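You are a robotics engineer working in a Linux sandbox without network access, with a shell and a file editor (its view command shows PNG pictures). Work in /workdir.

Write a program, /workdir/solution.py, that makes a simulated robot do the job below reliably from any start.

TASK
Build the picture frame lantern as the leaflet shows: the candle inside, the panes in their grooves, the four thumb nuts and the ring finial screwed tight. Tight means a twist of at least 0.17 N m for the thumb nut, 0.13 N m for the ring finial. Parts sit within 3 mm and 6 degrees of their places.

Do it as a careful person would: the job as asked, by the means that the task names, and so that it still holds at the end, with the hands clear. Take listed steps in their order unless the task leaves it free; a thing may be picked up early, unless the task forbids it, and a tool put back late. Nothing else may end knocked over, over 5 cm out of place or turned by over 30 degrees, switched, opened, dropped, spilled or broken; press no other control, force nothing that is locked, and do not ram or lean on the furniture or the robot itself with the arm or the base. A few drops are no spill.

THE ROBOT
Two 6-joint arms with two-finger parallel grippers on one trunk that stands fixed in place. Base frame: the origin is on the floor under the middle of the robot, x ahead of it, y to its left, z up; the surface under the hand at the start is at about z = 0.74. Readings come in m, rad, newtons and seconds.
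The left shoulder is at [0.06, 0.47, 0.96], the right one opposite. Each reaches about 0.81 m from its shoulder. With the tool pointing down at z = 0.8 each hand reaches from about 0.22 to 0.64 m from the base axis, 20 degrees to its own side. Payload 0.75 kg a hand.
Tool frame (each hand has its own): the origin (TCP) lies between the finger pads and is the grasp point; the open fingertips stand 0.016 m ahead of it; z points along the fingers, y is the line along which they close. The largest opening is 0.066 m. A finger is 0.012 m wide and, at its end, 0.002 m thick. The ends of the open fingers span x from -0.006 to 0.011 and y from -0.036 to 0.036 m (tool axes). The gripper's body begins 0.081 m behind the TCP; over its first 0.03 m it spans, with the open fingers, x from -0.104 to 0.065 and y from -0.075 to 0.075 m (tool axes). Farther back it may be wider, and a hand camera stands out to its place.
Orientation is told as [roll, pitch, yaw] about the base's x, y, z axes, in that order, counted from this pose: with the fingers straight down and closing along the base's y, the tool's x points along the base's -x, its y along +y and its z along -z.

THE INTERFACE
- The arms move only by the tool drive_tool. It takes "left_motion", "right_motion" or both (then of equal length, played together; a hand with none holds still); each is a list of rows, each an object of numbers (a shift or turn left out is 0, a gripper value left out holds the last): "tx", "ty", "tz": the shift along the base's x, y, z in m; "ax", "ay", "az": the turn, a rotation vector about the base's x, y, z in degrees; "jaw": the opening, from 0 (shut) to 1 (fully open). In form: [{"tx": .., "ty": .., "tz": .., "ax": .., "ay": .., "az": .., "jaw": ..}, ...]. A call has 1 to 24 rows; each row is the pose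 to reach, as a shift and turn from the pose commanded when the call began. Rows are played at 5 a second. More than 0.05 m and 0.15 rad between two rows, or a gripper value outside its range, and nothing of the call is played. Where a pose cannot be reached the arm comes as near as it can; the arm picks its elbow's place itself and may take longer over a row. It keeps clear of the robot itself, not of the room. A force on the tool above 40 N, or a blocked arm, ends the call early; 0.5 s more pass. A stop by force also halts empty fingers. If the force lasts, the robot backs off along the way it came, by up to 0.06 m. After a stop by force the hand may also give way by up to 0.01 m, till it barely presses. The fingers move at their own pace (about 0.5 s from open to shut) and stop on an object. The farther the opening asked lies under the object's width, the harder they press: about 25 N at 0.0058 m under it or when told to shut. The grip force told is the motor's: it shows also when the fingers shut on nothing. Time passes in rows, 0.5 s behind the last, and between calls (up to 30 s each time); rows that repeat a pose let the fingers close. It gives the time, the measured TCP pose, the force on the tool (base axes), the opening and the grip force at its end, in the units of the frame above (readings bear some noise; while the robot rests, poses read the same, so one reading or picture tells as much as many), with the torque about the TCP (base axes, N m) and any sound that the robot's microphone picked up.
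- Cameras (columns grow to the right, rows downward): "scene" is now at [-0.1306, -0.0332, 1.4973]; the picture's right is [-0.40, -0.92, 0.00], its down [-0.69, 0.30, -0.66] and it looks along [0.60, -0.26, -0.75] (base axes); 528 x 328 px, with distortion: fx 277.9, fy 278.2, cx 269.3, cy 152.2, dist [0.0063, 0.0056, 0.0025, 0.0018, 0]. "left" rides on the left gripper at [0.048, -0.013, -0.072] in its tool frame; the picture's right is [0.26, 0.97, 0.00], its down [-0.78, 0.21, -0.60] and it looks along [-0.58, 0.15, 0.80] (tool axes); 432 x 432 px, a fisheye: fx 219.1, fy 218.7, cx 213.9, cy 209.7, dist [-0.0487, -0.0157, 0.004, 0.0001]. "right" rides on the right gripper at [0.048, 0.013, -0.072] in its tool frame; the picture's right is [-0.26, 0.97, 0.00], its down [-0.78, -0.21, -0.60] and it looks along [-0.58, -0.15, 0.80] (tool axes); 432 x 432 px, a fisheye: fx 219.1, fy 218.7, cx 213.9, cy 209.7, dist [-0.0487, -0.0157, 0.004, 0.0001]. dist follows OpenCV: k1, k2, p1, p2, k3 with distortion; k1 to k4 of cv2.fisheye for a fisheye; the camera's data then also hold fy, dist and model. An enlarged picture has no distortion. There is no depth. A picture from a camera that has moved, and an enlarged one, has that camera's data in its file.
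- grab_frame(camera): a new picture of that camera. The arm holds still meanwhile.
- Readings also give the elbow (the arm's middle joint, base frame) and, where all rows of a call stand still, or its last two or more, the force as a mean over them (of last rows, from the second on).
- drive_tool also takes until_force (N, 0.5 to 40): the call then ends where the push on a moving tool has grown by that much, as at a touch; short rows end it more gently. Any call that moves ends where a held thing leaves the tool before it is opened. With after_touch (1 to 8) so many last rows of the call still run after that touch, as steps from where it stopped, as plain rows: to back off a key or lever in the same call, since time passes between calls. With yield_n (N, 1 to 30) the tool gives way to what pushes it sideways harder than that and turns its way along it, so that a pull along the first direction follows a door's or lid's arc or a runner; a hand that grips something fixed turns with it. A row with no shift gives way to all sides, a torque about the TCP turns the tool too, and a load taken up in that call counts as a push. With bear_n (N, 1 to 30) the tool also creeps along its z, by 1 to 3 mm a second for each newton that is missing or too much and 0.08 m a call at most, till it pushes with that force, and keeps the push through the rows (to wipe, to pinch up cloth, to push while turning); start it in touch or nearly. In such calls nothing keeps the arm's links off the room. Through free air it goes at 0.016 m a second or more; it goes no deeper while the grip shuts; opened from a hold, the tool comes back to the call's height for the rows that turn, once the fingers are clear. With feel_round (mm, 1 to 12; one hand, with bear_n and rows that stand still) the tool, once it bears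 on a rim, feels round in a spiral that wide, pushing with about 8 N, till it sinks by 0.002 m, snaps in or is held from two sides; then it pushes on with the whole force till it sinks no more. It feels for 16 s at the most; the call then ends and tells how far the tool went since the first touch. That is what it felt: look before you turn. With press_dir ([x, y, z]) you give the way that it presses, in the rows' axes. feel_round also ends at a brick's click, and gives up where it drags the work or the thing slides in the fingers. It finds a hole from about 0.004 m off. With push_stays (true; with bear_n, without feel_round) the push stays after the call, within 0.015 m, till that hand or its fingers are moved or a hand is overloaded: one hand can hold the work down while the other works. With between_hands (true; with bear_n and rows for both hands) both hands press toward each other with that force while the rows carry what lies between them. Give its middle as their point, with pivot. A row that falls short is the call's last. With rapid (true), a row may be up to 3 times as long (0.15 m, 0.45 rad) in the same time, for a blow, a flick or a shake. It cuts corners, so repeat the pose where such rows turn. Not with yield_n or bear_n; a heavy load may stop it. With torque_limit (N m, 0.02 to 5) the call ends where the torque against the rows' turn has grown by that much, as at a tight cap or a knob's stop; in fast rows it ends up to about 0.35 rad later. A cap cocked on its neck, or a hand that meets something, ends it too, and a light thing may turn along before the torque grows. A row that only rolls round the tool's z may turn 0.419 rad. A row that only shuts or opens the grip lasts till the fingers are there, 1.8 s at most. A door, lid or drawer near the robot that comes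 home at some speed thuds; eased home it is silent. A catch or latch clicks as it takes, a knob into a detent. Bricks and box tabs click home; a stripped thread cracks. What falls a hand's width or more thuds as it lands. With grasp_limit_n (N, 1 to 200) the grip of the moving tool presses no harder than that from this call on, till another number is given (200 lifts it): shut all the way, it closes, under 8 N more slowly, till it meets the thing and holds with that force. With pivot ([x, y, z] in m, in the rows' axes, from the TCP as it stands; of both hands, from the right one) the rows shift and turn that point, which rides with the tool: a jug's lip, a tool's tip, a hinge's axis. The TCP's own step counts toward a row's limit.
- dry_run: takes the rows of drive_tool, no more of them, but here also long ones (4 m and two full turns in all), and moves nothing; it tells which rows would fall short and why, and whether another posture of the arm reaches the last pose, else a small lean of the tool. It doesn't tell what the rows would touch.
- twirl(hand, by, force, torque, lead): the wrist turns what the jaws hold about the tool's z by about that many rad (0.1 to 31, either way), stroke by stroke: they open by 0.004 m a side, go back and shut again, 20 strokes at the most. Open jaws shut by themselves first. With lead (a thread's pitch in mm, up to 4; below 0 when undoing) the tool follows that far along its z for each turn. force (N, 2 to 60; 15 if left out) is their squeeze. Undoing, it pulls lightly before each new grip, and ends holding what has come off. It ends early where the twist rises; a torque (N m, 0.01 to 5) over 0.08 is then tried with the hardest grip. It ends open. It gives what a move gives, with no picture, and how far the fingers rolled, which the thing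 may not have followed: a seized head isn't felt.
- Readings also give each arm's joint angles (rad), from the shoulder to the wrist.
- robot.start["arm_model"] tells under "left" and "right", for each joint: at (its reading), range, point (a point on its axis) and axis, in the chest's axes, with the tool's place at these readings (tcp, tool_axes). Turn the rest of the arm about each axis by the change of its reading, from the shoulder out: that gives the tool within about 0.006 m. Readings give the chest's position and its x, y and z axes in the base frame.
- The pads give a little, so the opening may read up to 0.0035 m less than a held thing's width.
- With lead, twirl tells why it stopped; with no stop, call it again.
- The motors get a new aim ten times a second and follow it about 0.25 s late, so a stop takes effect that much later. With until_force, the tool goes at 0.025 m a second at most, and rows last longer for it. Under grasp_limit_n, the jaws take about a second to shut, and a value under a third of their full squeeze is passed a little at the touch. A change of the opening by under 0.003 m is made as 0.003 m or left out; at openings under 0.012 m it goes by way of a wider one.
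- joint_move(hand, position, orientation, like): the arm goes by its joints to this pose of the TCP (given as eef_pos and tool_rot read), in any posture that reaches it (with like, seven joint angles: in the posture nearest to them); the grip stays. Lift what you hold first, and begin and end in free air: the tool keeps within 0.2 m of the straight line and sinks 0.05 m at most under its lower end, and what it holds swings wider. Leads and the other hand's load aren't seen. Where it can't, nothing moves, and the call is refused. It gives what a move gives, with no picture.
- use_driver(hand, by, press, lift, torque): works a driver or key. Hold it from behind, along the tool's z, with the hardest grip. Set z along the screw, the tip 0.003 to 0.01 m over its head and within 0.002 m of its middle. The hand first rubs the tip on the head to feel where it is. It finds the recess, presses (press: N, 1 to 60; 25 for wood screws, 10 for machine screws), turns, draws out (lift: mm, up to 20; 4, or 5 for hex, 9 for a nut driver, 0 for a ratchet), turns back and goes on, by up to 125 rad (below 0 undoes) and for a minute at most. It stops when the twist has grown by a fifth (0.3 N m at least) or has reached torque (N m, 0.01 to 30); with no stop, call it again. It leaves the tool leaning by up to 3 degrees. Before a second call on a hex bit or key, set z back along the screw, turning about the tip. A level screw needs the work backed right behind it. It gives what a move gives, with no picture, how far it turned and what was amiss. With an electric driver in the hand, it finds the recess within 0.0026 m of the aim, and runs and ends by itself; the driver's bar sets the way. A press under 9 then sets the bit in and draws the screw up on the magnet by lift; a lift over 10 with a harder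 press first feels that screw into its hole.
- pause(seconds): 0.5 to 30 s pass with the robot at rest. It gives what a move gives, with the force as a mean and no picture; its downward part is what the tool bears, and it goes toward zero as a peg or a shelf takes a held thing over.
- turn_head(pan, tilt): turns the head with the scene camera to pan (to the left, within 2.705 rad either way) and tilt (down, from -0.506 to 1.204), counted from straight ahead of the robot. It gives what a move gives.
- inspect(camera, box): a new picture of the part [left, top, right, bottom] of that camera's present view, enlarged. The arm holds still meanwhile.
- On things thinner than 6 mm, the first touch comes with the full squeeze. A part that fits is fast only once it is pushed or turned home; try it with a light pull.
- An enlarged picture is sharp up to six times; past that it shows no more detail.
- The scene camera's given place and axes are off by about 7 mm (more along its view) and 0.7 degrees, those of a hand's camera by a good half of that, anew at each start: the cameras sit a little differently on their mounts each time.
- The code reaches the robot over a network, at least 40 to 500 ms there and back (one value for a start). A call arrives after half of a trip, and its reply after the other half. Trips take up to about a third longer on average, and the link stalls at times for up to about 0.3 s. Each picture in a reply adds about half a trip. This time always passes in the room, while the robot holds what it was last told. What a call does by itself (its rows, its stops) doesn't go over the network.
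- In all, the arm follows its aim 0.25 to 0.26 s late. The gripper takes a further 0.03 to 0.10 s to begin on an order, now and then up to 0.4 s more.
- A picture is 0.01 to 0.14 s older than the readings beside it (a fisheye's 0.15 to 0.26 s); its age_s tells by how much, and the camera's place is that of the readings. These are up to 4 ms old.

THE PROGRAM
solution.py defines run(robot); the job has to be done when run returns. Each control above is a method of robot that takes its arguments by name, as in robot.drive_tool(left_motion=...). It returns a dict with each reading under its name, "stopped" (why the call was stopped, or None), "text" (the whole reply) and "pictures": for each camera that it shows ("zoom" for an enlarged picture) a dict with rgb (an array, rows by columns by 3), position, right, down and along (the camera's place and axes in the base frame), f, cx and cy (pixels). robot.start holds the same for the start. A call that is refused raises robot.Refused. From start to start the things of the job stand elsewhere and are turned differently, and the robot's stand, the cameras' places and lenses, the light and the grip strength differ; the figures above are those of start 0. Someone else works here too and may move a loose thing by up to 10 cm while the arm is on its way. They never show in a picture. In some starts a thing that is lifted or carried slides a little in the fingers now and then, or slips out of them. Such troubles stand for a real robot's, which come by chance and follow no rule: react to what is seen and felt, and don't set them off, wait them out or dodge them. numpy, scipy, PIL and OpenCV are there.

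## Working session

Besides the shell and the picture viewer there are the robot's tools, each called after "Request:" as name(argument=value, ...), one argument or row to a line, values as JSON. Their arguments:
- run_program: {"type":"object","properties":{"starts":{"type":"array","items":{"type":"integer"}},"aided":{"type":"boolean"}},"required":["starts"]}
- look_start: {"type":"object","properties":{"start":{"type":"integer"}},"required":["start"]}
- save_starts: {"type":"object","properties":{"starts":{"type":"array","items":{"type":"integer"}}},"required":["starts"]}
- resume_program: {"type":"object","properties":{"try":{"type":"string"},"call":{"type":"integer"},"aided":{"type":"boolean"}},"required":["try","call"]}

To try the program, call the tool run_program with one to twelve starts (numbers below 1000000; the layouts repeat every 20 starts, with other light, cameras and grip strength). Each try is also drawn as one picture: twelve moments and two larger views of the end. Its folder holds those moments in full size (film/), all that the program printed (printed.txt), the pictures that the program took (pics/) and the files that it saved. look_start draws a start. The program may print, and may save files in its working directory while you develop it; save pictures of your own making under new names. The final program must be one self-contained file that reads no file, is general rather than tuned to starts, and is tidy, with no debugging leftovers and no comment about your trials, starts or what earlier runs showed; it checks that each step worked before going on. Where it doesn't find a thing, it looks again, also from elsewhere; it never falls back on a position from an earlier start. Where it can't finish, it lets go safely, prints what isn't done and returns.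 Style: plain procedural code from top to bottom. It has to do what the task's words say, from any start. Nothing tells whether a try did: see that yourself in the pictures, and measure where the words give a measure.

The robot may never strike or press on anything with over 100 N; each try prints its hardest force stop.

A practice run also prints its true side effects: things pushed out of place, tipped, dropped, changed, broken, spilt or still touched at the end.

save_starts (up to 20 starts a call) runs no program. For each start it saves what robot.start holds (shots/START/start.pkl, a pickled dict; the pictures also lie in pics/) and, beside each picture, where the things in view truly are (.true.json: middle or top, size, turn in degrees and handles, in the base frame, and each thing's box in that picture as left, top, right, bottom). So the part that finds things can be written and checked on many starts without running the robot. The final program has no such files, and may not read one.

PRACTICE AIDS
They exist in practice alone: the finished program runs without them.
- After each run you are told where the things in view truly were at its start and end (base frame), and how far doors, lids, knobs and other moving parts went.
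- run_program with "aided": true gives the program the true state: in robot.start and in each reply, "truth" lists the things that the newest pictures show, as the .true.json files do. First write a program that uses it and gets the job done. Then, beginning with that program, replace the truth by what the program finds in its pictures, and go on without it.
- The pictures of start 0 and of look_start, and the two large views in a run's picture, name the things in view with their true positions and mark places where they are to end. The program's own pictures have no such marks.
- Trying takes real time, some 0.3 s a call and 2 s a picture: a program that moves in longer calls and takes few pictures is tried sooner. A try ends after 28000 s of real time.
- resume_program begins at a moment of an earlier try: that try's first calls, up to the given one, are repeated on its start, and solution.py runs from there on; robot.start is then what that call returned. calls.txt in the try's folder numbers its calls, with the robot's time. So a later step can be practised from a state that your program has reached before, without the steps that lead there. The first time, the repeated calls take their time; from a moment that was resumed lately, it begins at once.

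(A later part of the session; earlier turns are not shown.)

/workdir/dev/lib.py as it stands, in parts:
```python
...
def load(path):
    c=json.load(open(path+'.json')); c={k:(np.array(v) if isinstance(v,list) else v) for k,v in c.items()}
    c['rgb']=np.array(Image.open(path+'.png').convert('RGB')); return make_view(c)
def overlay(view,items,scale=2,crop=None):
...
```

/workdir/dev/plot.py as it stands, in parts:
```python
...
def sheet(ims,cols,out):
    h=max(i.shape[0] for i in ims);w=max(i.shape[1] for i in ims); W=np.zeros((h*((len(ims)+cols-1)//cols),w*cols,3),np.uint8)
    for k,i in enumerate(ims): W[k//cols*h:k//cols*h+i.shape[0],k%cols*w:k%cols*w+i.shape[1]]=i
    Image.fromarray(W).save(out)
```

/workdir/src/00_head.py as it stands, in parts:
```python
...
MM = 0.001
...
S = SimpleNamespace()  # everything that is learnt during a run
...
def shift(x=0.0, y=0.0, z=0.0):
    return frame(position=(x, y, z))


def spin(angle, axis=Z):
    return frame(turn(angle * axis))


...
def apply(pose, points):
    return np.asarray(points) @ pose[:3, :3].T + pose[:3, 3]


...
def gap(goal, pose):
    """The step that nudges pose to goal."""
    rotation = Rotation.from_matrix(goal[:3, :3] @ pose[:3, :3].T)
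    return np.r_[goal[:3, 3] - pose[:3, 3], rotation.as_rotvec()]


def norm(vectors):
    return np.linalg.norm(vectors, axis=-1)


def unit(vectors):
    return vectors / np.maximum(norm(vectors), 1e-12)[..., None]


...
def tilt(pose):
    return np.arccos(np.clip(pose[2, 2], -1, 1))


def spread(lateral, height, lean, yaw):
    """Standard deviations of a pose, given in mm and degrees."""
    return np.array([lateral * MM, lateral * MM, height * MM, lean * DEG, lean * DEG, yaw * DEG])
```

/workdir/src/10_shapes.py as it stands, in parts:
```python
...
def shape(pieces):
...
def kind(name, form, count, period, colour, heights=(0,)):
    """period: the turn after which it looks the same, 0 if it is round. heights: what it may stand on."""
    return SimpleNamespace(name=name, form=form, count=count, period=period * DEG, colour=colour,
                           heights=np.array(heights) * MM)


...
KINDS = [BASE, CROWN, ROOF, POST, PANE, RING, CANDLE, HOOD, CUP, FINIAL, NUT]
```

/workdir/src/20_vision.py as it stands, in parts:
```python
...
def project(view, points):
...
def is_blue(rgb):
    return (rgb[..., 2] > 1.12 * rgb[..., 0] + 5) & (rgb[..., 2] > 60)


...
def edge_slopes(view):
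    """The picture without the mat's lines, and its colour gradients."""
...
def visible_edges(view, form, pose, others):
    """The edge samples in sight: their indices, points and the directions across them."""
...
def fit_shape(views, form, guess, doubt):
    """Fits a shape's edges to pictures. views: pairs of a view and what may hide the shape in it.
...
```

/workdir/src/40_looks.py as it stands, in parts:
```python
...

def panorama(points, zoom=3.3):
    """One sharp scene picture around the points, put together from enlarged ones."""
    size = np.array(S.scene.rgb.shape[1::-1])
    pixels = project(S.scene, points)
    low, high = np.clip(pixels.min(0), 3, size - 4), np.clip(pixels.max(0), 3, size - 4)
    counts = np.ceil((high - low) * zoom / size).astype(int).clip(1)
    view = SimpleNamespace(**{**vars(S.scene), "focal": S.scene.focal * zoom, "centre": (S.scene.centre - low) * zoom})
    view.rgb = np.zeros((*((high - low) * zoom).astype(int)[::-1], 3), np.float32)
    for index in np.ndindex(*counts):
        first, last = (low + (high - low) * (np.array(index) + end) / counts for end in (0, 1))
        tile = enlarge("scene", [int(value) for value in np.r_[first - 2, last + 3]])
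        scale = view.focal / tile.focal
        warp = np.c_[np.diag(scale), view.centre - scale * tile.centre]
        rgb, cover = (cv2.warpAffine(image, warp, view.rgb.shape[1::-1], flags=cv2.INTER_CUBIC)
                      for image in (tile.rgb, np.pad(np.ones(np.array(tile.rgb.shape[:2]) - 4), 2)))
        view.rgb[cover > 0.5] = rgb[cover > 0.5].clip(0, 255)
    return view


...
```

Request:
run_program(
  starts=[1,8,17],
)

```text
start 1: the program ran to its end; ended at 14 s after 11 calls; force stops 0; side effects: none; picture: runs/012_start1/film.png
truly, at the start (base frame, m): candle cup middle [0.353, 0.108, 0.759], turned -90.0 degrees; beaded ring middle [0.383, 0.008, 0.761], turned -90.0 degrees; unlit candle middle [0.353, 0.188, 0.776], turned -90.0 degrees; grooved post middle [0.368, -0.297, 0.804], turned -90.0 degrees; framed pane middle [0.488, -0.316, 0.8], turned 0.0 degrees; grooved post middle [0.368, -0.357, 0.804], turned -90.0 degrees; framed pane middle [0.488, -0.371, 0.8], turned 0.0 degrees; grooved post middle [0.368, -0.417, 0.804], turned -90.0 degrees; framed pane middle [0.488, -0.426, 0.8], turned 0.0 degrees; grooved post middle [0.368, -0.477, 0.804], turned -90.0 degrees; framed pane middle [0.488, -0.481, 0.8], turned 0.0 degrees; lantern crown plate middle [0.478, 0.158, 0.762], turned -90.0 degrees; lantern roof middle [0.498, 0.008, 0.781], turned -90.0 degrees; round hood middle [0.288, 0.008, 0.752], turned -90.0 degrees; thumb nut middle [0.283, -0.297, 0.754], turned -90.0 degrees; thumb nut middle [0.283, -0.357, 0.754], turned -90.0 degrees
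truly, at the end (base frame, m): candle cup middle [0.353, 0.108, 0.759], turned -90.0 degrees; beaded ring middle [0.383, 0.008, 0.761], turned -90.0 degrees; unlit candle middle [0.353, 0.188, 0.776], turned -90.0 degrees; grooved post middle [0.368, -0.297, 0.804], turned -90.0 degrees; framed pane middle [0.488, -0.316, 0.8], turned 0.0 degrees; grooved post middle [0.368, -0.357, 0.804], turned -90.0 degrees; framed pane middle [0.488, -0.371, 0.8], turned 0.0 degrees; grooved post middle [0.368, -0.417, 0.804], turned -90.0 degrees; framed pane middle [0.488, -0.426, 0.8], turned 0.0 degrees; grooved post middle [0.368, -0.477, 0.804], turned -90.0 degrees; framed pane middle [0.488, -0.481, 0.8], turned 0.0 degrees; lantern crown plate middle [0.478, 0.158, 0.762], turned -90.0 degrees; lantern roof middle [0.498, 0.008, 0.781], turned -90.0 degrees; round hood middle [0.288, 0.008, 0.752], turned -90.0 degrees; thumb nut middle [0.283, -0.297, 0.754], turned -90.0 degrees; thumb nut middle [0.283, -0.357, 0.754], turned -90.0 degrees
[  7.33  -2.6  747.05] 0.32045581144692187 [ 217.17  257.74  220.71 -538.69  557.41 -537.19  553.87  259.24] (553, 955, 3)

start 8: the program ran to its end; ended at 15 s after 11 calls; force stops 0; side effects: none; picture: runs/012_start8/film.png
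truly, at the start (base frame, m): candle cup middle [0.353, 0.108, 0.759], turned -90.0 degrees; beaded ring middle [0.383, 0.008, 0.761], turned -90.0 degrees; unlit candle middle [0.353, 0.188, 0.776], turned -90.0 degrees; grooved post middle [0.368, -0.297, 0.804], turned -90.0 degrees; framed pane middle [0.488, -0.316, 0.8], turned 0.0 degrees; grooved post middle [0.368, -0.357, 0.804], turned -90.0 degrees; framed pane middle [0.488, -0.371, 0.8], turned 0.0 degrees; grooved post middle [0.368, -0.417, 0.804], turned -90.0 degrees; framed pane middle [0.488, -0.426, 0.8], turned 0.0 degrees; grooved post middle [0.368, -0.477, 0.804], turned -90.0 degrees; framed pane middle [0.488, -0.481, 0.8], turned 0.0 degrees; lantern crown plate middle [0.478, 0.158, 0.762], turned -90.0 degrees; lantern roof middle [0.498, 0.008, 0.781], turned -90.0 degrees; round hood middle [0.288, 0.008, 0.752], turned -90.0 degrees; thumb nut middle [0.283, -0.297, 0.754], turned -90.0 degrees; thumb nut middle [0.283, -0.357, 0.754], turned -90.0 degrees
truly, at the end (base frame, m): candle cup middle [0.353, 0.108, 0.759], turned -90.0 degrees; beaded ring middle [0.383, 0.008, 0.761], turned -90.0 degrees; unlit candle middle [0.353, 0.188, 0.776], turned -90.0 degrees; grooved post middle [0.368, -0.297, 0.804], turned -90.0 degrees; framed pane middle [0.488, -0.316, 0.8], turned 0.0 degrees; grooved post middle [0.368, -0.357, 0.804], turned -90.0 degrees; framed pane middle [0.488, -0.371, 0.8], turned 0.0 degrees; grooved post middle [0.368, -0.417, 0.804], turned -90.0 degrees; framed pane middle [0.488, -0.426, 0.8], turned 0.0 degrees; grooved post middle [0.368, -0.477, 0.804], turned -90.0 degrees; framed pane middle [0.488, -0.481, 0.8], turned 0.0 degrees; lantern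 crown plate middle [0.478, 0.158, 0.762], turned -90.0 degrees; lantern roof middle [0.498, 0.008, 0.781], turned -90.0 degrees; round hood middle [0.288, 0.008, 0.752], turned -90.0 degrees; thumb nut middle [0.283, -0.297, 0.754], turned -90.0 degrees; thumb nut middle [0.283, -0.357, 0.754], turned -90.0 degrees
[  7.25   9.76 744.15] -0.5060024775348008 [ 232.96 -549.95  570.66 -553.02  577.91  244.11  240.21  247.18] (492, 875, 3)

start 17: the program ran to its end; ended at 14 s after 11 calls; force stops 0; side effects: none; picture: runs/012_start17/film.png
truly, at the start (base frame, m): candle cup middle [0.353, 0.108, 0.759], turned -90.0 degrees; beaded ring middle [0.383, 0.008, 0.761], turned -90.0 degrees; unlit candle middle [0.353, 0.188, 0.776], turned -90.0 degrees; grooved post middle [0.368, -0.297, 0.804], turned -90.0 degrees; framed pane middle [0.488, -0.316, 0.8], turned 0.0 degrees; grooved post middle [0.368, -0.357, 0.804], turned -90.0 degrees; framed pane middle [0.488, -0.371, 0.8], turned 0.0 degrees; grooved post middle [0.368, -0.417, 0.804], turned -90.0 degrees; framed pane middle [0.488, -0.426, 0.8], turned 0.0 degrees; grooved post middle [0.368, -0.477, 0.804], turned -90.0 degrees; framed pane middle [0.488, -0.481, 0.8], turned 0.0 degrees; lantern crown plate middle [0.478, 0.158, 0.762], turned -90.0 degrees; lantern roof middle [0.498, 0.008, 0.781], turned -90.0 degrees; round hood middle [0.288, 0.008, 0.752], turned -90.0 degrees; thumb nut middle [0.283, -0.297, 0.754], turned -90.0 degrees; thumb nut middle [0.283, -0.357, 0.754], turned -90.0 degrees
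truly, at the end (base frame, m): candle cup middle [0.353, 0.108, 0.759], turned -90.0 degrees; beaded ring middle [0.383, 0.008, 0.761], turned -90.0 degrees; unlit candle middle [0.353, 0.188, 0.776], turned -90.0 degrees; grooved post middle [0.368, -0.297, 0.804], turned -90.0 degrees; framed pane middle [0.488, -0.316, 0.8], turned 0.0 degrees; grooved post middle [0.368, -0.357, 0.804], turned -90.0 degrees; framed pane middle [0.488, -0.371, 0.8], turned 0.0 degrees; grooved post middle [0.368, -0.417, 0.804], turned -90.0 degrees; framed pane middle [0.488, -0.426, 0.8], turned 0.0 degrees; grooved post middle [0.368, -0.477, 0.804], turned -90.0 degrees; framed pane middle [0.488, -0.481, 0.8], turned 0.0 degrees; lantern crown plate middle [0.478, 0.158, 0.762], turned -90.0 degrees; lantern roof middle [0.498, 0.008, 0.781], turned -90.0 degrees; round hood middle [0.288, 0.008, 0.752], turned -90.0 degrees; thumb nut middle [0.283, -0.297, 0.754], turned -90.0 degrees; thumb nut middle [0.283, -0.357, 0.754], turned -90.0 degrees
[  9.45  14.37 749.75] -0.08057480576461164 [ 240. -544.  578. -544.  578.  252.  240.  252.] (555, 1009, 3)
```

```bash
cd /workdir; cat > /tmp/t.py <<'E'
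import sys; sys.path.insert(0,'/workdir/dev')
from lib import *
ims=[pickle.load(open(f,'rb'))[0].rgb.astype(np.uint8) for f in sorted(glob.glob('runs/01[12]_*/scene.pkl'))]
sheet(ims,2,'/tmp/a.png')
E
rm -f /tmp/a.png; python3 /tmp/t.py
```

```text
(no output)
```

View /tmp/a.png

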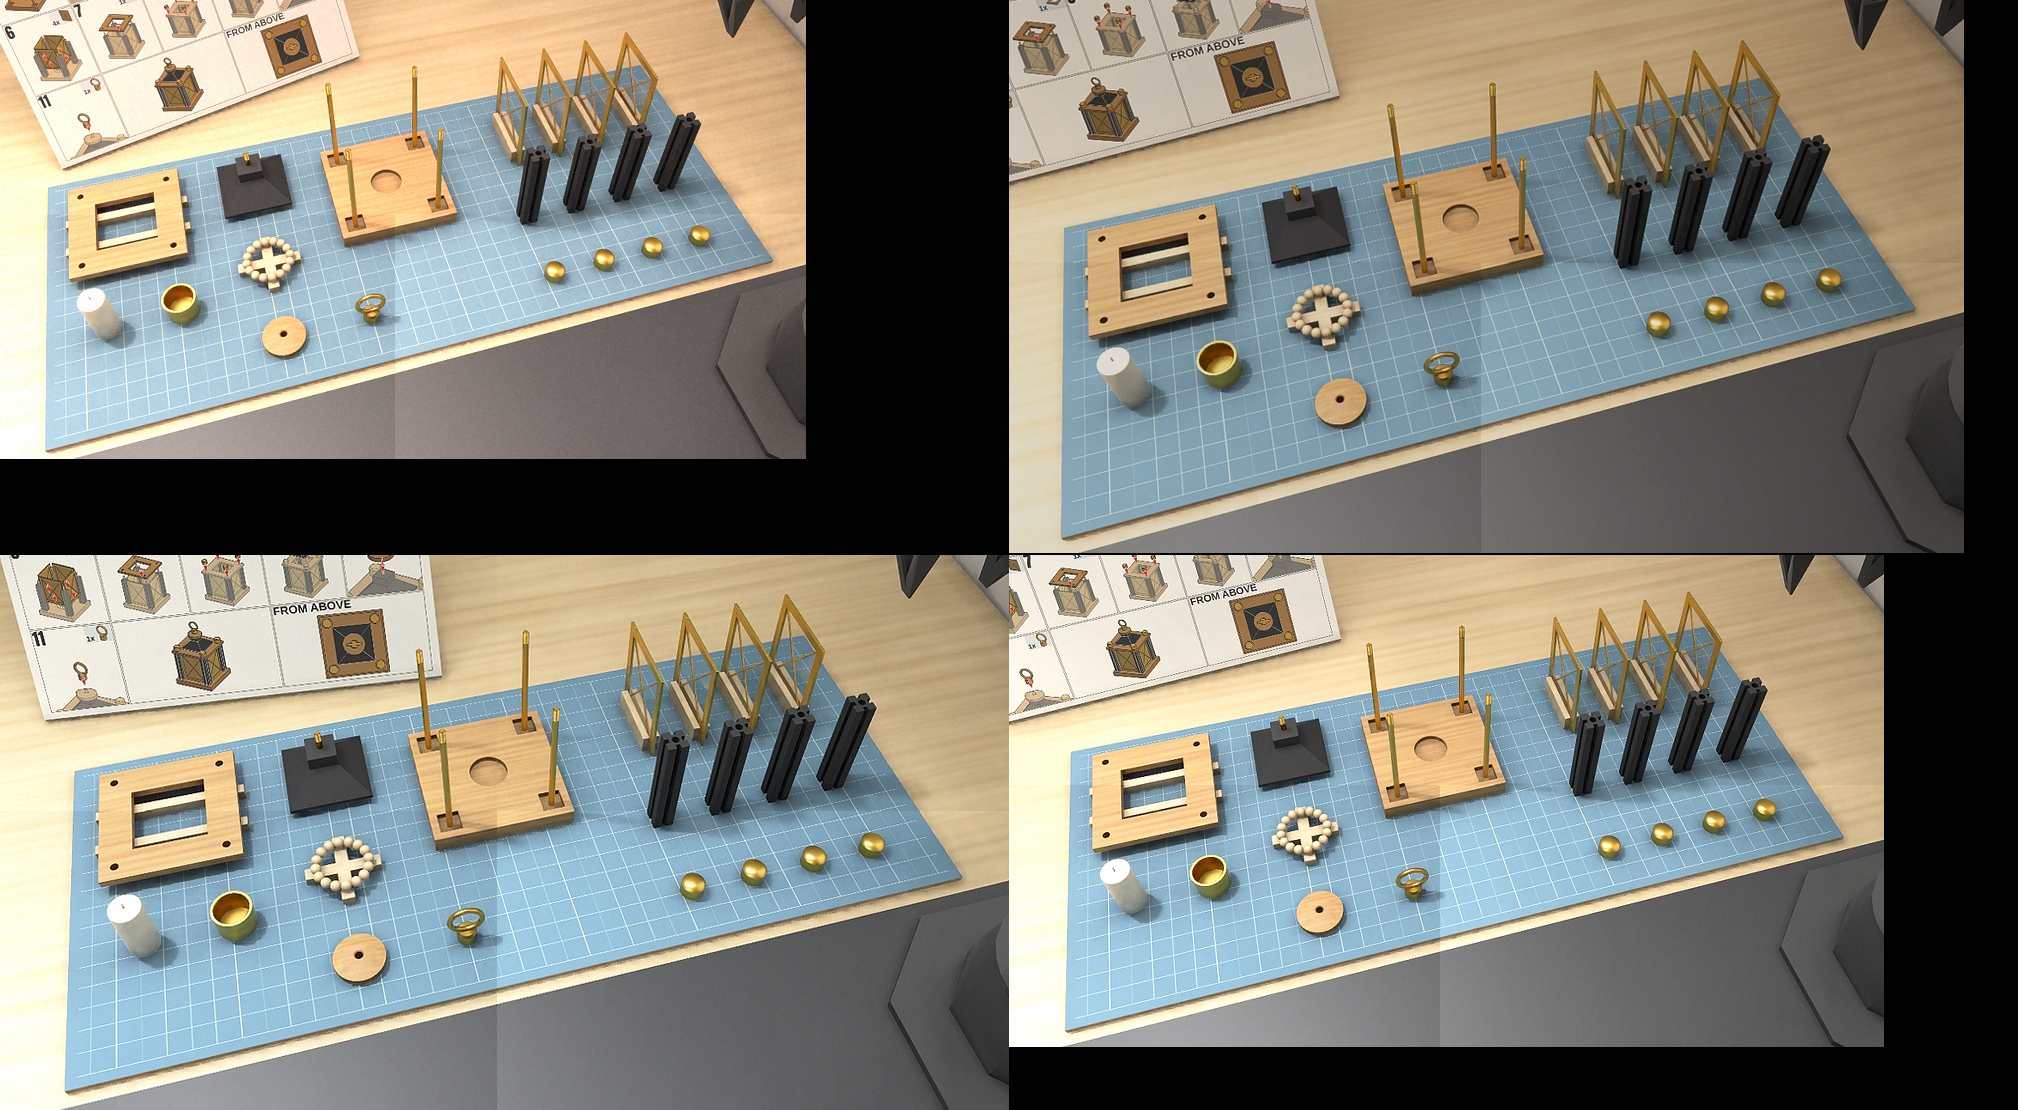

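```bash
cd /workdir; python3 - <<'E'
s=open('src/40_looks.py').read()
s=s.replace('''def panorama(points, zoom=3.3):
    """One sharp scene picture around the points, put together from enlarged ones."""
    size = np.array(S.scene.rgb.shape[1::-1])
''','''def panorama(points):
    """One sharp scene picture around the points, put together from enlarged ones."""
    size, zoom = np.array(S.scene.rgb.shape[1::-1]), 1100 / S.scene.focal[0]
''')
s=s.replace('''        view.rgb[cover > 0.5] = rgb[cover > 0.5].clip(0, 255)
''','''        both = (cover > 0.5) & (view.rgb[..., 2] > 0)
        gain = np.median(view.rgb[both] / rgb[both].clip(1)) if both.any() else 1
        view.rgb[cover > 0.5] = (gain * rgb[cover > 0.5]).clip(1)
''')
s+='''

# ---------------------------------------------------------------- finding parts

def silhouette(view, form, pose):
    mask = np.zeros(view.rgb.shape[:2], np.uint8)
    for hull in form.hulls:
        cv2.fillConvexPoly(mask, cv2.convexHull(project(view, apply(pose, hull)).round().astype(np.int32)), 1)
    return mask > 0


def colour_masks(view):
    """Where dark parts, and where the others may be."""
    rgb = cv2.GaussianBlur(view.rgb, (0, 0), 1.0)
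    blue = is_blue(rgb)
    dark = rgb.max(-1) < 0.5 * np.median(rgb[blue][:, 2])
    return {"dark": dark, "warm": ~blue & ~ndimage.binary_erosion(dark, iterations=3)}


def edge_maps(view):
    """For eight directions, how surely an edge runs across it close to each pixel."""
    gx, gy = edge_slopes(view)
    angles = np.arange(8) * np.pi / 8
    sizes = [norm(gx * np.float32(np.cos(angle)) + gy * np.float32(np.sin(angle))) for angle in angles]
    contrast = (np.array(sizes) - np.roll(sizes, 4, 0)).clip(0) / (view.plain.mean(-1) + 40)
    return ndimage.gaussian_filter(contrast ** 2 / (contrast ** 2 + 0.04 ** 2), (0, 0.7, 0.7))


def nearest_pixels(view, points):
    pixels = project(view, points).round().astype(int)
    return pixels[..., 1].clip(0, view.rgb.shape[0] - 1), pixels[..., 0].clip(0, view.rgb.shape[1] - 1)


def edge_score(view, maps, form, pose, shifts):
    """How well a shape's edges meet the picture's, for each of some small shifts."""
    _, points, across = visible_edges(view, form, pose, [])
    if len(points) < 12:
        return np.zeros(len(shifts))
    points, across = points[::len(points) // 100 + 1], across[::len(points) // 100 + 1]
    along = project(view, points + MM * np.cross(across, unit(points - view.pose[:3, 3]))) - project(view, points)
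    direction = np.round(np.arctan2(along[:, 0], -along[:, 1]) * 8 / np.pi).astype(int) % 8
    return maps[(direction, *nearest_pixels(view, points + shifts[:, None]))].mean(1)


def candidates(view, maps, allowed, part_kind, rest, spots):
    """Likely poses of a part that lies as in rest, as pairs of score and pose."""
    form, found = part_kind.form, []
    period = part_kind.period if tilt(rest) < 0.1 else 2 * np.pi
    inner = np.random.default_rng(0).permutation(form.inner)[:14]
    for yaw in np.arange(0, period + 1e-6, 3 * MM / form.radius):
        pose, places, misses = spin(yaw) @ rest, spots, np.zeros(len(spots), int)
        for number, point in enumerate(apply(pose, inner)):
            misses = misses + ~allowed[nearest_pixels(view, places + point)]
            places, misses = places[misses <= number // 5], misses[misses <= number // 5]
        cells = np.floor(places[:, 0] / 0.1) * 100 + np.floor(places[:, 1] / 0.1)
        for cell in np.unique(cells):
            group = places[cells == cell]
            scores = edge_score(view, maps, form, shift(*group.mean(0)) @ pose, group - group.mean(0))
            for _ in range(2):
                best = group[scores.argmax()]
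                found.append((scores.max(), shift(*best) @ pose))
                scores = scores * (norm(group - best) > 0.015)
    return found


def search(view, part_kind, rests, known):
    """Looks for parts of a kind all over the mat, apart from the known ones; gives fits, the best first."""
    if not hasattr(view, "maps"):
        view.maps, view.masks = edge_maps(view), colour_masks(view)
    taken = np.any([silhouette(view, part.kind.form, part.pose) for part in known] + [np.zeros_like(view.masks["dark"])], 0)
    allowed = ndimage.binary_dilation(view.masks[part_kind.colour] | taken, iterations=2)
    maps = view.maps * ~ndimage.binary_dilation(taken, iterations=1)
    low, high = S.mat.min(0) - 0.02, S.mat.max(0) + 0.02
    x, y = np.meshgrid(np.arange(low[0], high[0], 2 * MM), np.arange(low[1], high[1], 2 * MM))
    spots = np.c_[x.ravel(), y.ravel(), np.full(x.size, S.grid[2, 3])]
    found = [pair for rest in rests for pair in candidates(view, maps, allowed, part_kind, rest, spots)]
    guesses = []
    for _, pose in sorted(found, key=lambda pair: -pair[0]):
        if len(guesses) < part_kind.count + 4 and all(norm(gap(pose, other)[:3]) > 0.006 for other in guesses):
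            guesses.append(pose)
    others = [(part.kind.form, part.pose, 1.5 * MM) for part in known]
    fits = [fit_shape([(view, others)], part_kind.form, pose, spread(1.5, 0.3, 0.3, 3)) for pose in guesses]
    return sorted(fits, key=lambda fit: -fit.share)
'''
open('src/40_looks.py','w').write(s)
E
cat > /tmp/t.py <<'E'
import sys; sys.path.insert(0,'/workdir/dev')
from lib import *
ims=[]
for f in sorted(glob.glob('runs/01[12]_*/scene.pkl'))[:int(sys.argv[1])]:
    v,S.scene,S.grid,S.mat=pickle.load(open(f,'rb')); known=[]
    for k in KINDS:
        t=time.time(); fits=search(v,k,[shift(z=h) for h in k.heights],known)
        print(k.name,round(time.time()-t,1),' '.join(f'{x.share:.2f}({x.pose[0,3]*1000:.0f},{x.pose[1,3]*1000:.0f},{(x.pose[2,3]-S.grid[2,3])*1000:.0f})' for x in fits))
        n=0
        for x in fits:
            if n<k.count and all(norm(x.pose[:2,3]-p.pose[:2,3])>0.02 for p in known): known.append(SimpleNamespace(kind=k,pose=x.pose)); n+=1
    ims.append(overlay(v,[(p.kind.form,p.pose,[]) for p in known],scale=1))
sheet(ims,2,'/tmp/a.png')
E
rm -f /tmp/a.png; python3 /tmp/t.py 4
```

```text
base 11.0 0.81(448,-152,-0) 0.40(448,-252,0) 0.27(408,-376,0) 0.26(430,-148,0) 0.24(415,-381,0)
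crown plate 6.1 0.82(473,153,12) 0.70(483,156,0) 0.38(456,153,12) 0.34(465,156,-0) 0.26(484,-401,12)
roof 1.3 0.75(493,3,-0) 0.32(405,-360,-0) 0.32(416,-368,-0) 0.22(413,-358,0) 0.18(404,-504,0)
post 1.1 0.81(363,-422,0) 0.80(363,-482,-0) 0.80(363,-362,0) 0.77(363,-302,0) 0.56(364,-368,0) 0.55(366,-308,0) 0.51(356,-299,-0) 0.46(376,-366,0)
pane 8.7 0.56(493,-411,0) 0.55(466,-392,0) 0.52(484,-462,0) 0.52(466,-449,0) 0.50(480,-375,0) 0.48(487,-405,-0) 0.46(480,-401,-0) 0.41(502,-416,0)
beaded ring 1.2 0.41(385,3,-0) 0.40(378,3,10) 0.25(388,7,-0) 0.25(381,-3,0) 0.20(521,-350,10)
candle 0.3 0.64(349,183,-0) 0.34(498,-329,0) 0.31(327,97,-0) 0.29(499,-389,-0) 0.26(496,-504,0)
hood 0.2 0.81(283,3,0) 0.30(582,-379,-0) 0.28(348,97,-0) 0.27(507,-512,0) 0.19(366,2,-0)
candle cup 0.2 0.71(348,103,0) 0.35(526,-460,0) 0.33(527,-340,-0) 0.33(526,-403,0) 0.29(527,-519,0)
ring finial 5.5 0.72(283,-92,-0) 0.47(538,-392,0) 0.47(538,-335,0) 0.39(472,-337,0) 0.31(473,-510,0)
thumb nut 0.2 0.72(278,-302,-0) 0.70(278,-422,-0) 0.69(278,-362,-0) 0.66(278,-482,-0) 0.39(508,-338,0) 0.34(502,-394,-0) 0.32(474,-325,0) 0.31(490,-388,0)
base 11.4 0.82(438,-140,-0) 0.39(439,-240,0) 0.23(417,-375,0) 0.23(420,-136,0) 0.23(427,-382,0)
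crown plate 5.4 0.81(461,165,12) 0.69(471,168,0) 0.37(445,165,12) 0.31(453,168,-0) 0.29(503,169,0)
roof 1.2 0.77(483,15,-0) 0.31(395,-347,-0) 0.29(407,-355,-0) 0.21(406,-347,-0) 0.18(477,15,0)
post 1.1 0.85(354,-291,-0) 0.82(355,-350,-0) 0.82(355,-411,-0) 0.80(355,-470,-0) 0.56(374,-363,0) 0.53(357,-477,-0) 0.52(357,-296,0) 0.51(362,-411,0)
pane 7.6 0.62(477,-449,0) 0.54(483,-448,-0) 0.53(464,-444,-0) 0.53(472,-362,0) 0.52(473,-388,0) 0.51(487,-397,0) 0.50(477,-310,0) 0.47(497,-402,-0)
beaded ring 1.1 0.42(376,16,-0) 0.41(367,14,10) 0.22(358,21,10) 0.19(362,21,0) 0.16(505,-398,-0)
candle 0.2 0.66(337,195,-0) 0.38(490,-434,0) 0.33(491,-494,0) 0.28(316,108,-0) 0.24(518,-454,0)
hood 0.2 0.87(272,14,0) 0.28(575,-482,-0) 0.24(342,111,0) 0.23(356,16,0) 0.21(500,-499,0)
candle cup 0.2 0.74(337,114,0) 0.31(519,-447,-0) 0.28(553,-475,-0) 0.24(484,-493,0) 0.22(520,-506,0)
ring finial 5.7 0.71(273,-81,-0) 0.38(472,-493,0) 0.33(473,-500,-0) 0.31(487,-497,-0) 0.23(263,-285,0)
thumb nut 0.2 0.68(270,-471,0) 0.66(270,-351,0) 0.65(269,-291,0) 0.64(270,-411,0) 0.39(558,-486,0) 0.32(570,-466,0) 0.30(499,-504,-0) 0.30(476,-487,0)
base 10.7 0.81(459,-146,-0) 0.36(559,-146,-0) 0.26(442,-384,0) 0.25(466,-399,0) 0.24(428,-379,-0)
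crown plate 4.5 0.84(485,159,12) 0.69(495,162,0) 0.69(495,162,-0) 0.36(507,162,0) 0.31(476,162,-0)
roof 1.3 0.78(505,9,0) 0.41(495,9,-0) 0.29(427,-361,-0) 0.28(439,-436,-0) 0.25(425,-357,0)
post 1.1 0.86(374,-296,-0) 0.86(374,-416,-0) 0.85(374,-356,-0) 0.82(374,-476,-0) 0.65(381,-300,-0) 0.54(386,-421,0) 0.53(381,-416,0) 0.51(376,-362,0)
pane 7.1 0.63(481,-445,-0) 0.59(493,-424,-0) 0.57(492,-369,0) 0.56(500,-402,0) 0.54(495,-455,0) 0.52(516,-412,0) 0.50(514,-468,-0) 0.50(498,-461,0)
beaded ring 0.9 0.45(397,9,-0) 0.44(390,9,10) 0.24(399,13,-0) 0.24(387,15,-0) 0.17(532,-348,10)
candle 0.2 0.72(360,189,-0) 0.36(505,-320,0) 0.32(507,-498,0) 0.31(474,-312,-0) 0.26(339,103,-0)
hood 0.2 0.83(295,9,0) 0.83(295,9,-0) 0.29(364,112,0) 0.22(313,-94,0) 0.20(378,10,0)
candle cup 0.2 0.76(360,109,-0) 0.27(536,-332,0) 0.26(539,-513,-0) 0.22(344,104,-0) 0.21(302,-86,0)
ring finial 5.0 0.77(294,-86,0) 0.47(456,-316,0) 0.45(550,-329,0) 0.37(482,-500,0) 0.33(576,-334,-0)
thumb nut 0.2 0.71(289,-296,-0) 0.70(289,-416,-0) 0.70(289,-476,0) 0.70(289,-356,-0) 0.35(506,-332,0) 0.33(494,-502,0) 0.32(588,-348,0) 0.31(496,-494,0)
base 11.1 0.83(456,-154,0) 0.27(415,-378,-0) 0.26(410,-430,-0) 0.25(441,-396,-0) 0.24(447,-399,0)
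crown plate 5.2 0.83(484,151,12) 0.70(493,154,0) 0.39(467,151,12) 0.37(506,154,0) 0.34(475,154,-0)
roof 1.3 0.77(503,1,0) 0.32(409,-359,0) 0.32(422,-369,0) 0.27(419,-359,-0) 0.22(432,-374,0)
post 1.1 0.85(369,-423,-0) 0.84(369,-363,-0) 0.84(370,-303,0) 0.82(368,-483,-0) 0.59(363,-299,-0) 0.55(377,-424,-0) 0.54(371,-369,-0) 0.49(371,-429,-0)
pane 7.7 0.67(473,-452,-0) 0.62(487,-462,0) 0.55(501,-471,0) 0.54(509,-419,0) 0.54(487,-377,0) 0.51(492,-469,0) 0.50(488,-322,-0) 0.49(492,-406,0)
beaded ring 1.0 0.45(394,2,-0) 0.44(387,1,10) 0.27(383,-5,10) 0.26(385,8,-0) 0.19(388,-2,-0)
candle 0.2 0.73(359,182,-0) 0.36(501,-329,-0) 0.34(503,-506,0) 0.29(473,-322,0) 0.27(337,96,-0)
hood 0.2 0.83(292,2,-0) 0.25(363,98,-0) 0.24(306,-101,0) 0.23(587,-499,0) 0.22(374,1,-0)
candle cup 0.2 0.76(358,102,0) 0.36(531,-461,0) 0.32(500,-368,0) 0.29(534,-342,-0) 0.21(300,-92,0)
ring finial 5.4 0.72(291,-93,0) 0.46(545,-337,0) 0.44(493,-338,-0) 0.39(520,-351,-0) 0.37(479,-338,0)
thumb nut 0.2 0.73(284,-423,0) 0.71(285,-303,-0) 0.70(283,-483,-0) 0.66(284,-363,-0) 0.37(514,-339,0) 0.36(571,-502,-0) 0.35(500,-339,0) 0.33(481,-327,0)
```

```bash
cd /workdir; python3 - <<'E'
s=open('src/40_looks.py').read()
old=s[s.index('def colour_masks'):s.index('def edge_maps')]
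s=s.replace(old,'''def colour_masks(view):
    """Where dark, brass and pale parts may be."""
    rgb = cv2.GaussianBlur(view.rgb, (0, 0), 0.7)
    blue = is_blue(rgb)
    mat = np.median(rgb[blue], 0)
    dark = rgb.max(-1) < 0.5 * mat[2]
    brass = rgb[..., 2] / mat[2] < 0.6 * rgb[..., 1] / mat[1]
    return {"dark": dark & ~brass, "brass": brass, "pale": ~blue & ~ndimage.binary_erosion(dark, iterations=3)}


''')
s=s.replace('''def candidates(view, maps, allowed, part_kind, rest, spots):''','''def candidates(view, maps, coloured, part_kind, rest, spots):''')
s=s.replace('''    inner = np.random.default_rng(0).permutation(form.inner)[:14]
''','''    inner = np.random.default_rng(0).permutation(form.inner)[:32]
    allowed, fill = ndimage.binary_dilation(coloured, iterations=2), ndimage.gaussian_filter(coloured * 1.0, 0.8)
''')
s=s.replace("for number, point in enumerate(apply(pose, inner)):","for number, point in enumerate(apply(pose, inner[:14])):")
s=s.replace('''            for _ in range(2):
                best''','''            scores *= fill[nearest_pixels(view, group[:, None] + apply(pose, inner))].mean(1)
            for _ in range(2):
                best''')
s=s.replace('''    allowed = ndimage.binary_dilation(view.masks[part_kind.colour] | taken, iterations=2)
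''','''    coloured = view.masks[part_kind.colour] | taken
''').replace("candidates(view, maps, allowed,","candidates(view, maps, coloured,")
s=s.replace('''    return sorted(fits, key=lambda fit: -fit.share)
''','''    for fit in fits:
        own = silhouette(view, part_kind.form, fit.pose)
        fit.share *= (coloured & own & ~taken).sum() / max((own & ~taken).sum(), 0.7 * own.sum(), 1)
    return sorted(fits, key=lambda fit: -fit.share)
''')
s=s.replace("spread(1.5, 0.3, 0.3, 3)","spread(1.5, 0.3, 0.6, 3)")
open('src/40_looks.py','w').write(s)
s=open('src/10_shapes.py').read()
for n in('pane','candle cup','ring finial','thumb nut'):
    import re
    s=re.sub(r'(kind\("%s".*)"warm"'%n,r'\1"brass"',s)
s=s.replace('"warm"','"pale"')
open('src/10_shapes.py','w').write(s)
E
sed -i 's/^    ims.append(overlay.*/    ims.append(overlay(v,[(p.kind.form,p.pose,[]) for p in known],scale=1)); m=v.masks; ims.append((np.stack([m["brass"],m["pale"],m["dark"]],-1)*255).astype(np.uint8))/; s/for x in fits))$/for x in fits[:k.count+1]))/' /tmp/t.py
rm -f /tmp/a.png; python3 /tmp/t.py 4
```

```text
base 14.9 0.81(448,-152,-0) 0.35(445,-148,-0)
crown plate 7.3 0.82(473,153,12) 0.75(483,156,0)
roof 1.4 0.69(493,3,0) 0.29(493,-2,0)
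post 1.1 0.77(363,-422,0) 0.75(363,-362,0) 0.75(363,-482,0) 0.72(363,-302,0) 0.51(364,-368,0)
pane 1.5 0.43(485,-457,0) 0.43(469,-452,0) 0.43(495,-464,-0) 0.37(499,-473,0) 0.36(480,-484,0)
beaded ring 1.3 0.41(385,3,-0) 0.40(378,3,10)
candle 0.3 0.65(349,183,-0) 0.29(578,-386,-0)
hood 0.2 0.81(283,3,0) 0.28(582,-379,-0)
candle cup 0.2 0.51(348,103,0) 0.05(289,-94,0)
ring finial 3.1 0.44(283,-92,-0) 0.26(474,-393,-0)
thumb nut 0.2 0.45(278,-302,-0) 0.45(277,-482,0) 0.45(278,-422,0) 0.45(278,-362,-0) 0.00(462,-30,0)
base 13.5 0.81(438,-140,-0) 0.34(438,-136,-0)
crown plate 6.3 0.81(461,165,12) 0.73(471,168,0)
roof 1.4 0.73(483,15,-0) 0.37(473,15,-0)
post 1.2 0.80(354,-291,-0) 0.79(355,-411,-0) 0.78(355,-471,-0) 0.77(355,-351,-0) 0.48(357,-477,-0)
pane 1.4 0.51(454,-433,0) 0.49(472,-446,0) 0.43(474,-474,-0) 0.42(486,-456,0) 0.42(500,-464,0)
beaded ring 1.3 0.42(376,16,-0) 0.41(367,14,10)
candle 0.3 0.66(337,195,-0) 0.31(573,-433,-0)
hood 0.2 0.86(272,14,0) 0.27(572,-364,0)
candle cup 0.2 0.56(337,114,-0) 0.05(279,-83,0)
ring finial 3.2 0.47(273,-81,-0) 0.23(464,-379,0)
thumb nut 0.2 0.49(270,-471,0) 0.46(270,-351,-0) 0.45(269,-291,0) 0.45(270,-411,0) 0.09(500,-471,-0)
base 13.5 0.80(459,-146,-0) 0.30(559,-146,-0)
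crown plate 5.9 0.84(485,159,12) 0.73(495,162,0)
roof 1.6 0.74(505,9,0) 0.38(495,9,-0)
post 1.3 0.82(374,-356,-0) 0.81(374,-296,-0) 0.81(374,-416,-0) 0.78(374,-476,-0) 0.59(381,-300,-0)
pane 1.5 0.44(492,-478,0) 0.44(497,-451,0) 0.43(493,-425,0) 0.41(500,-459,0) 0.41(484,-442,0)
beaded ring 1.1 0.45(397,9,-0) 0.44(390,9,10)
candle 0.3 0.70(360,189,-0) 0.26(590,-380,0)
hood 0.2 0.82(295,9,0) 0.82(295,9,-0)
candle cup 0.2 0.57(360,109,-0) 0.06(301,-88,0)
ring finial 3.6 0.53(294,-86,0) 0.25(491,-390,0)
thumb nut 0.2 0.51(289,-476,0) 0.50(289,-296,-0) 0.50(289,-416,0) 0.48(289,-356,0) 0.00(294,-87,-0)
base 14.0 0.82(456,-154,0) 0.40(459,-151,0)
crown plate 6.2 0.82(484,151,12) 0.75(493,154,0)
roof 1.6 0.73(503,1,0) 0.39(492,1,-0)
post 1.3 0.81(369,-423,-0) 0.81(369,-363,0) 0.79(368,-483,-0) 0.78(370,-303,0) 0.53(363,-299,-0)
pane 1.5 0.51(473,-452,-0) 0.46(492,-460,0) 0.44(516,-481,0) 0.44(480,-457,0) 0.41(501,-471,0)
beaded ring 1.3 0.45(394,2,-0) 0.44(387,1,10)
candle 0.3 0.70(360,182,-0) 0.31(586,-449,-0)
hood 0.2 0.81(292,2,-0) 0.32(589,-440,-0)
candle cup 0.2 0.56(358,102,-0) 0.06(299,-92,0)
ring finial 3.4 0.48(291,-93,0) 0.20(479,-395,-0)
thumb nut 0.2 0.51(284,-423,-0) 0.49(283,-483,-0) 0.47(285,-303,-0) 0.45(284,-363,0) 0.00(471,-29,0)
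```

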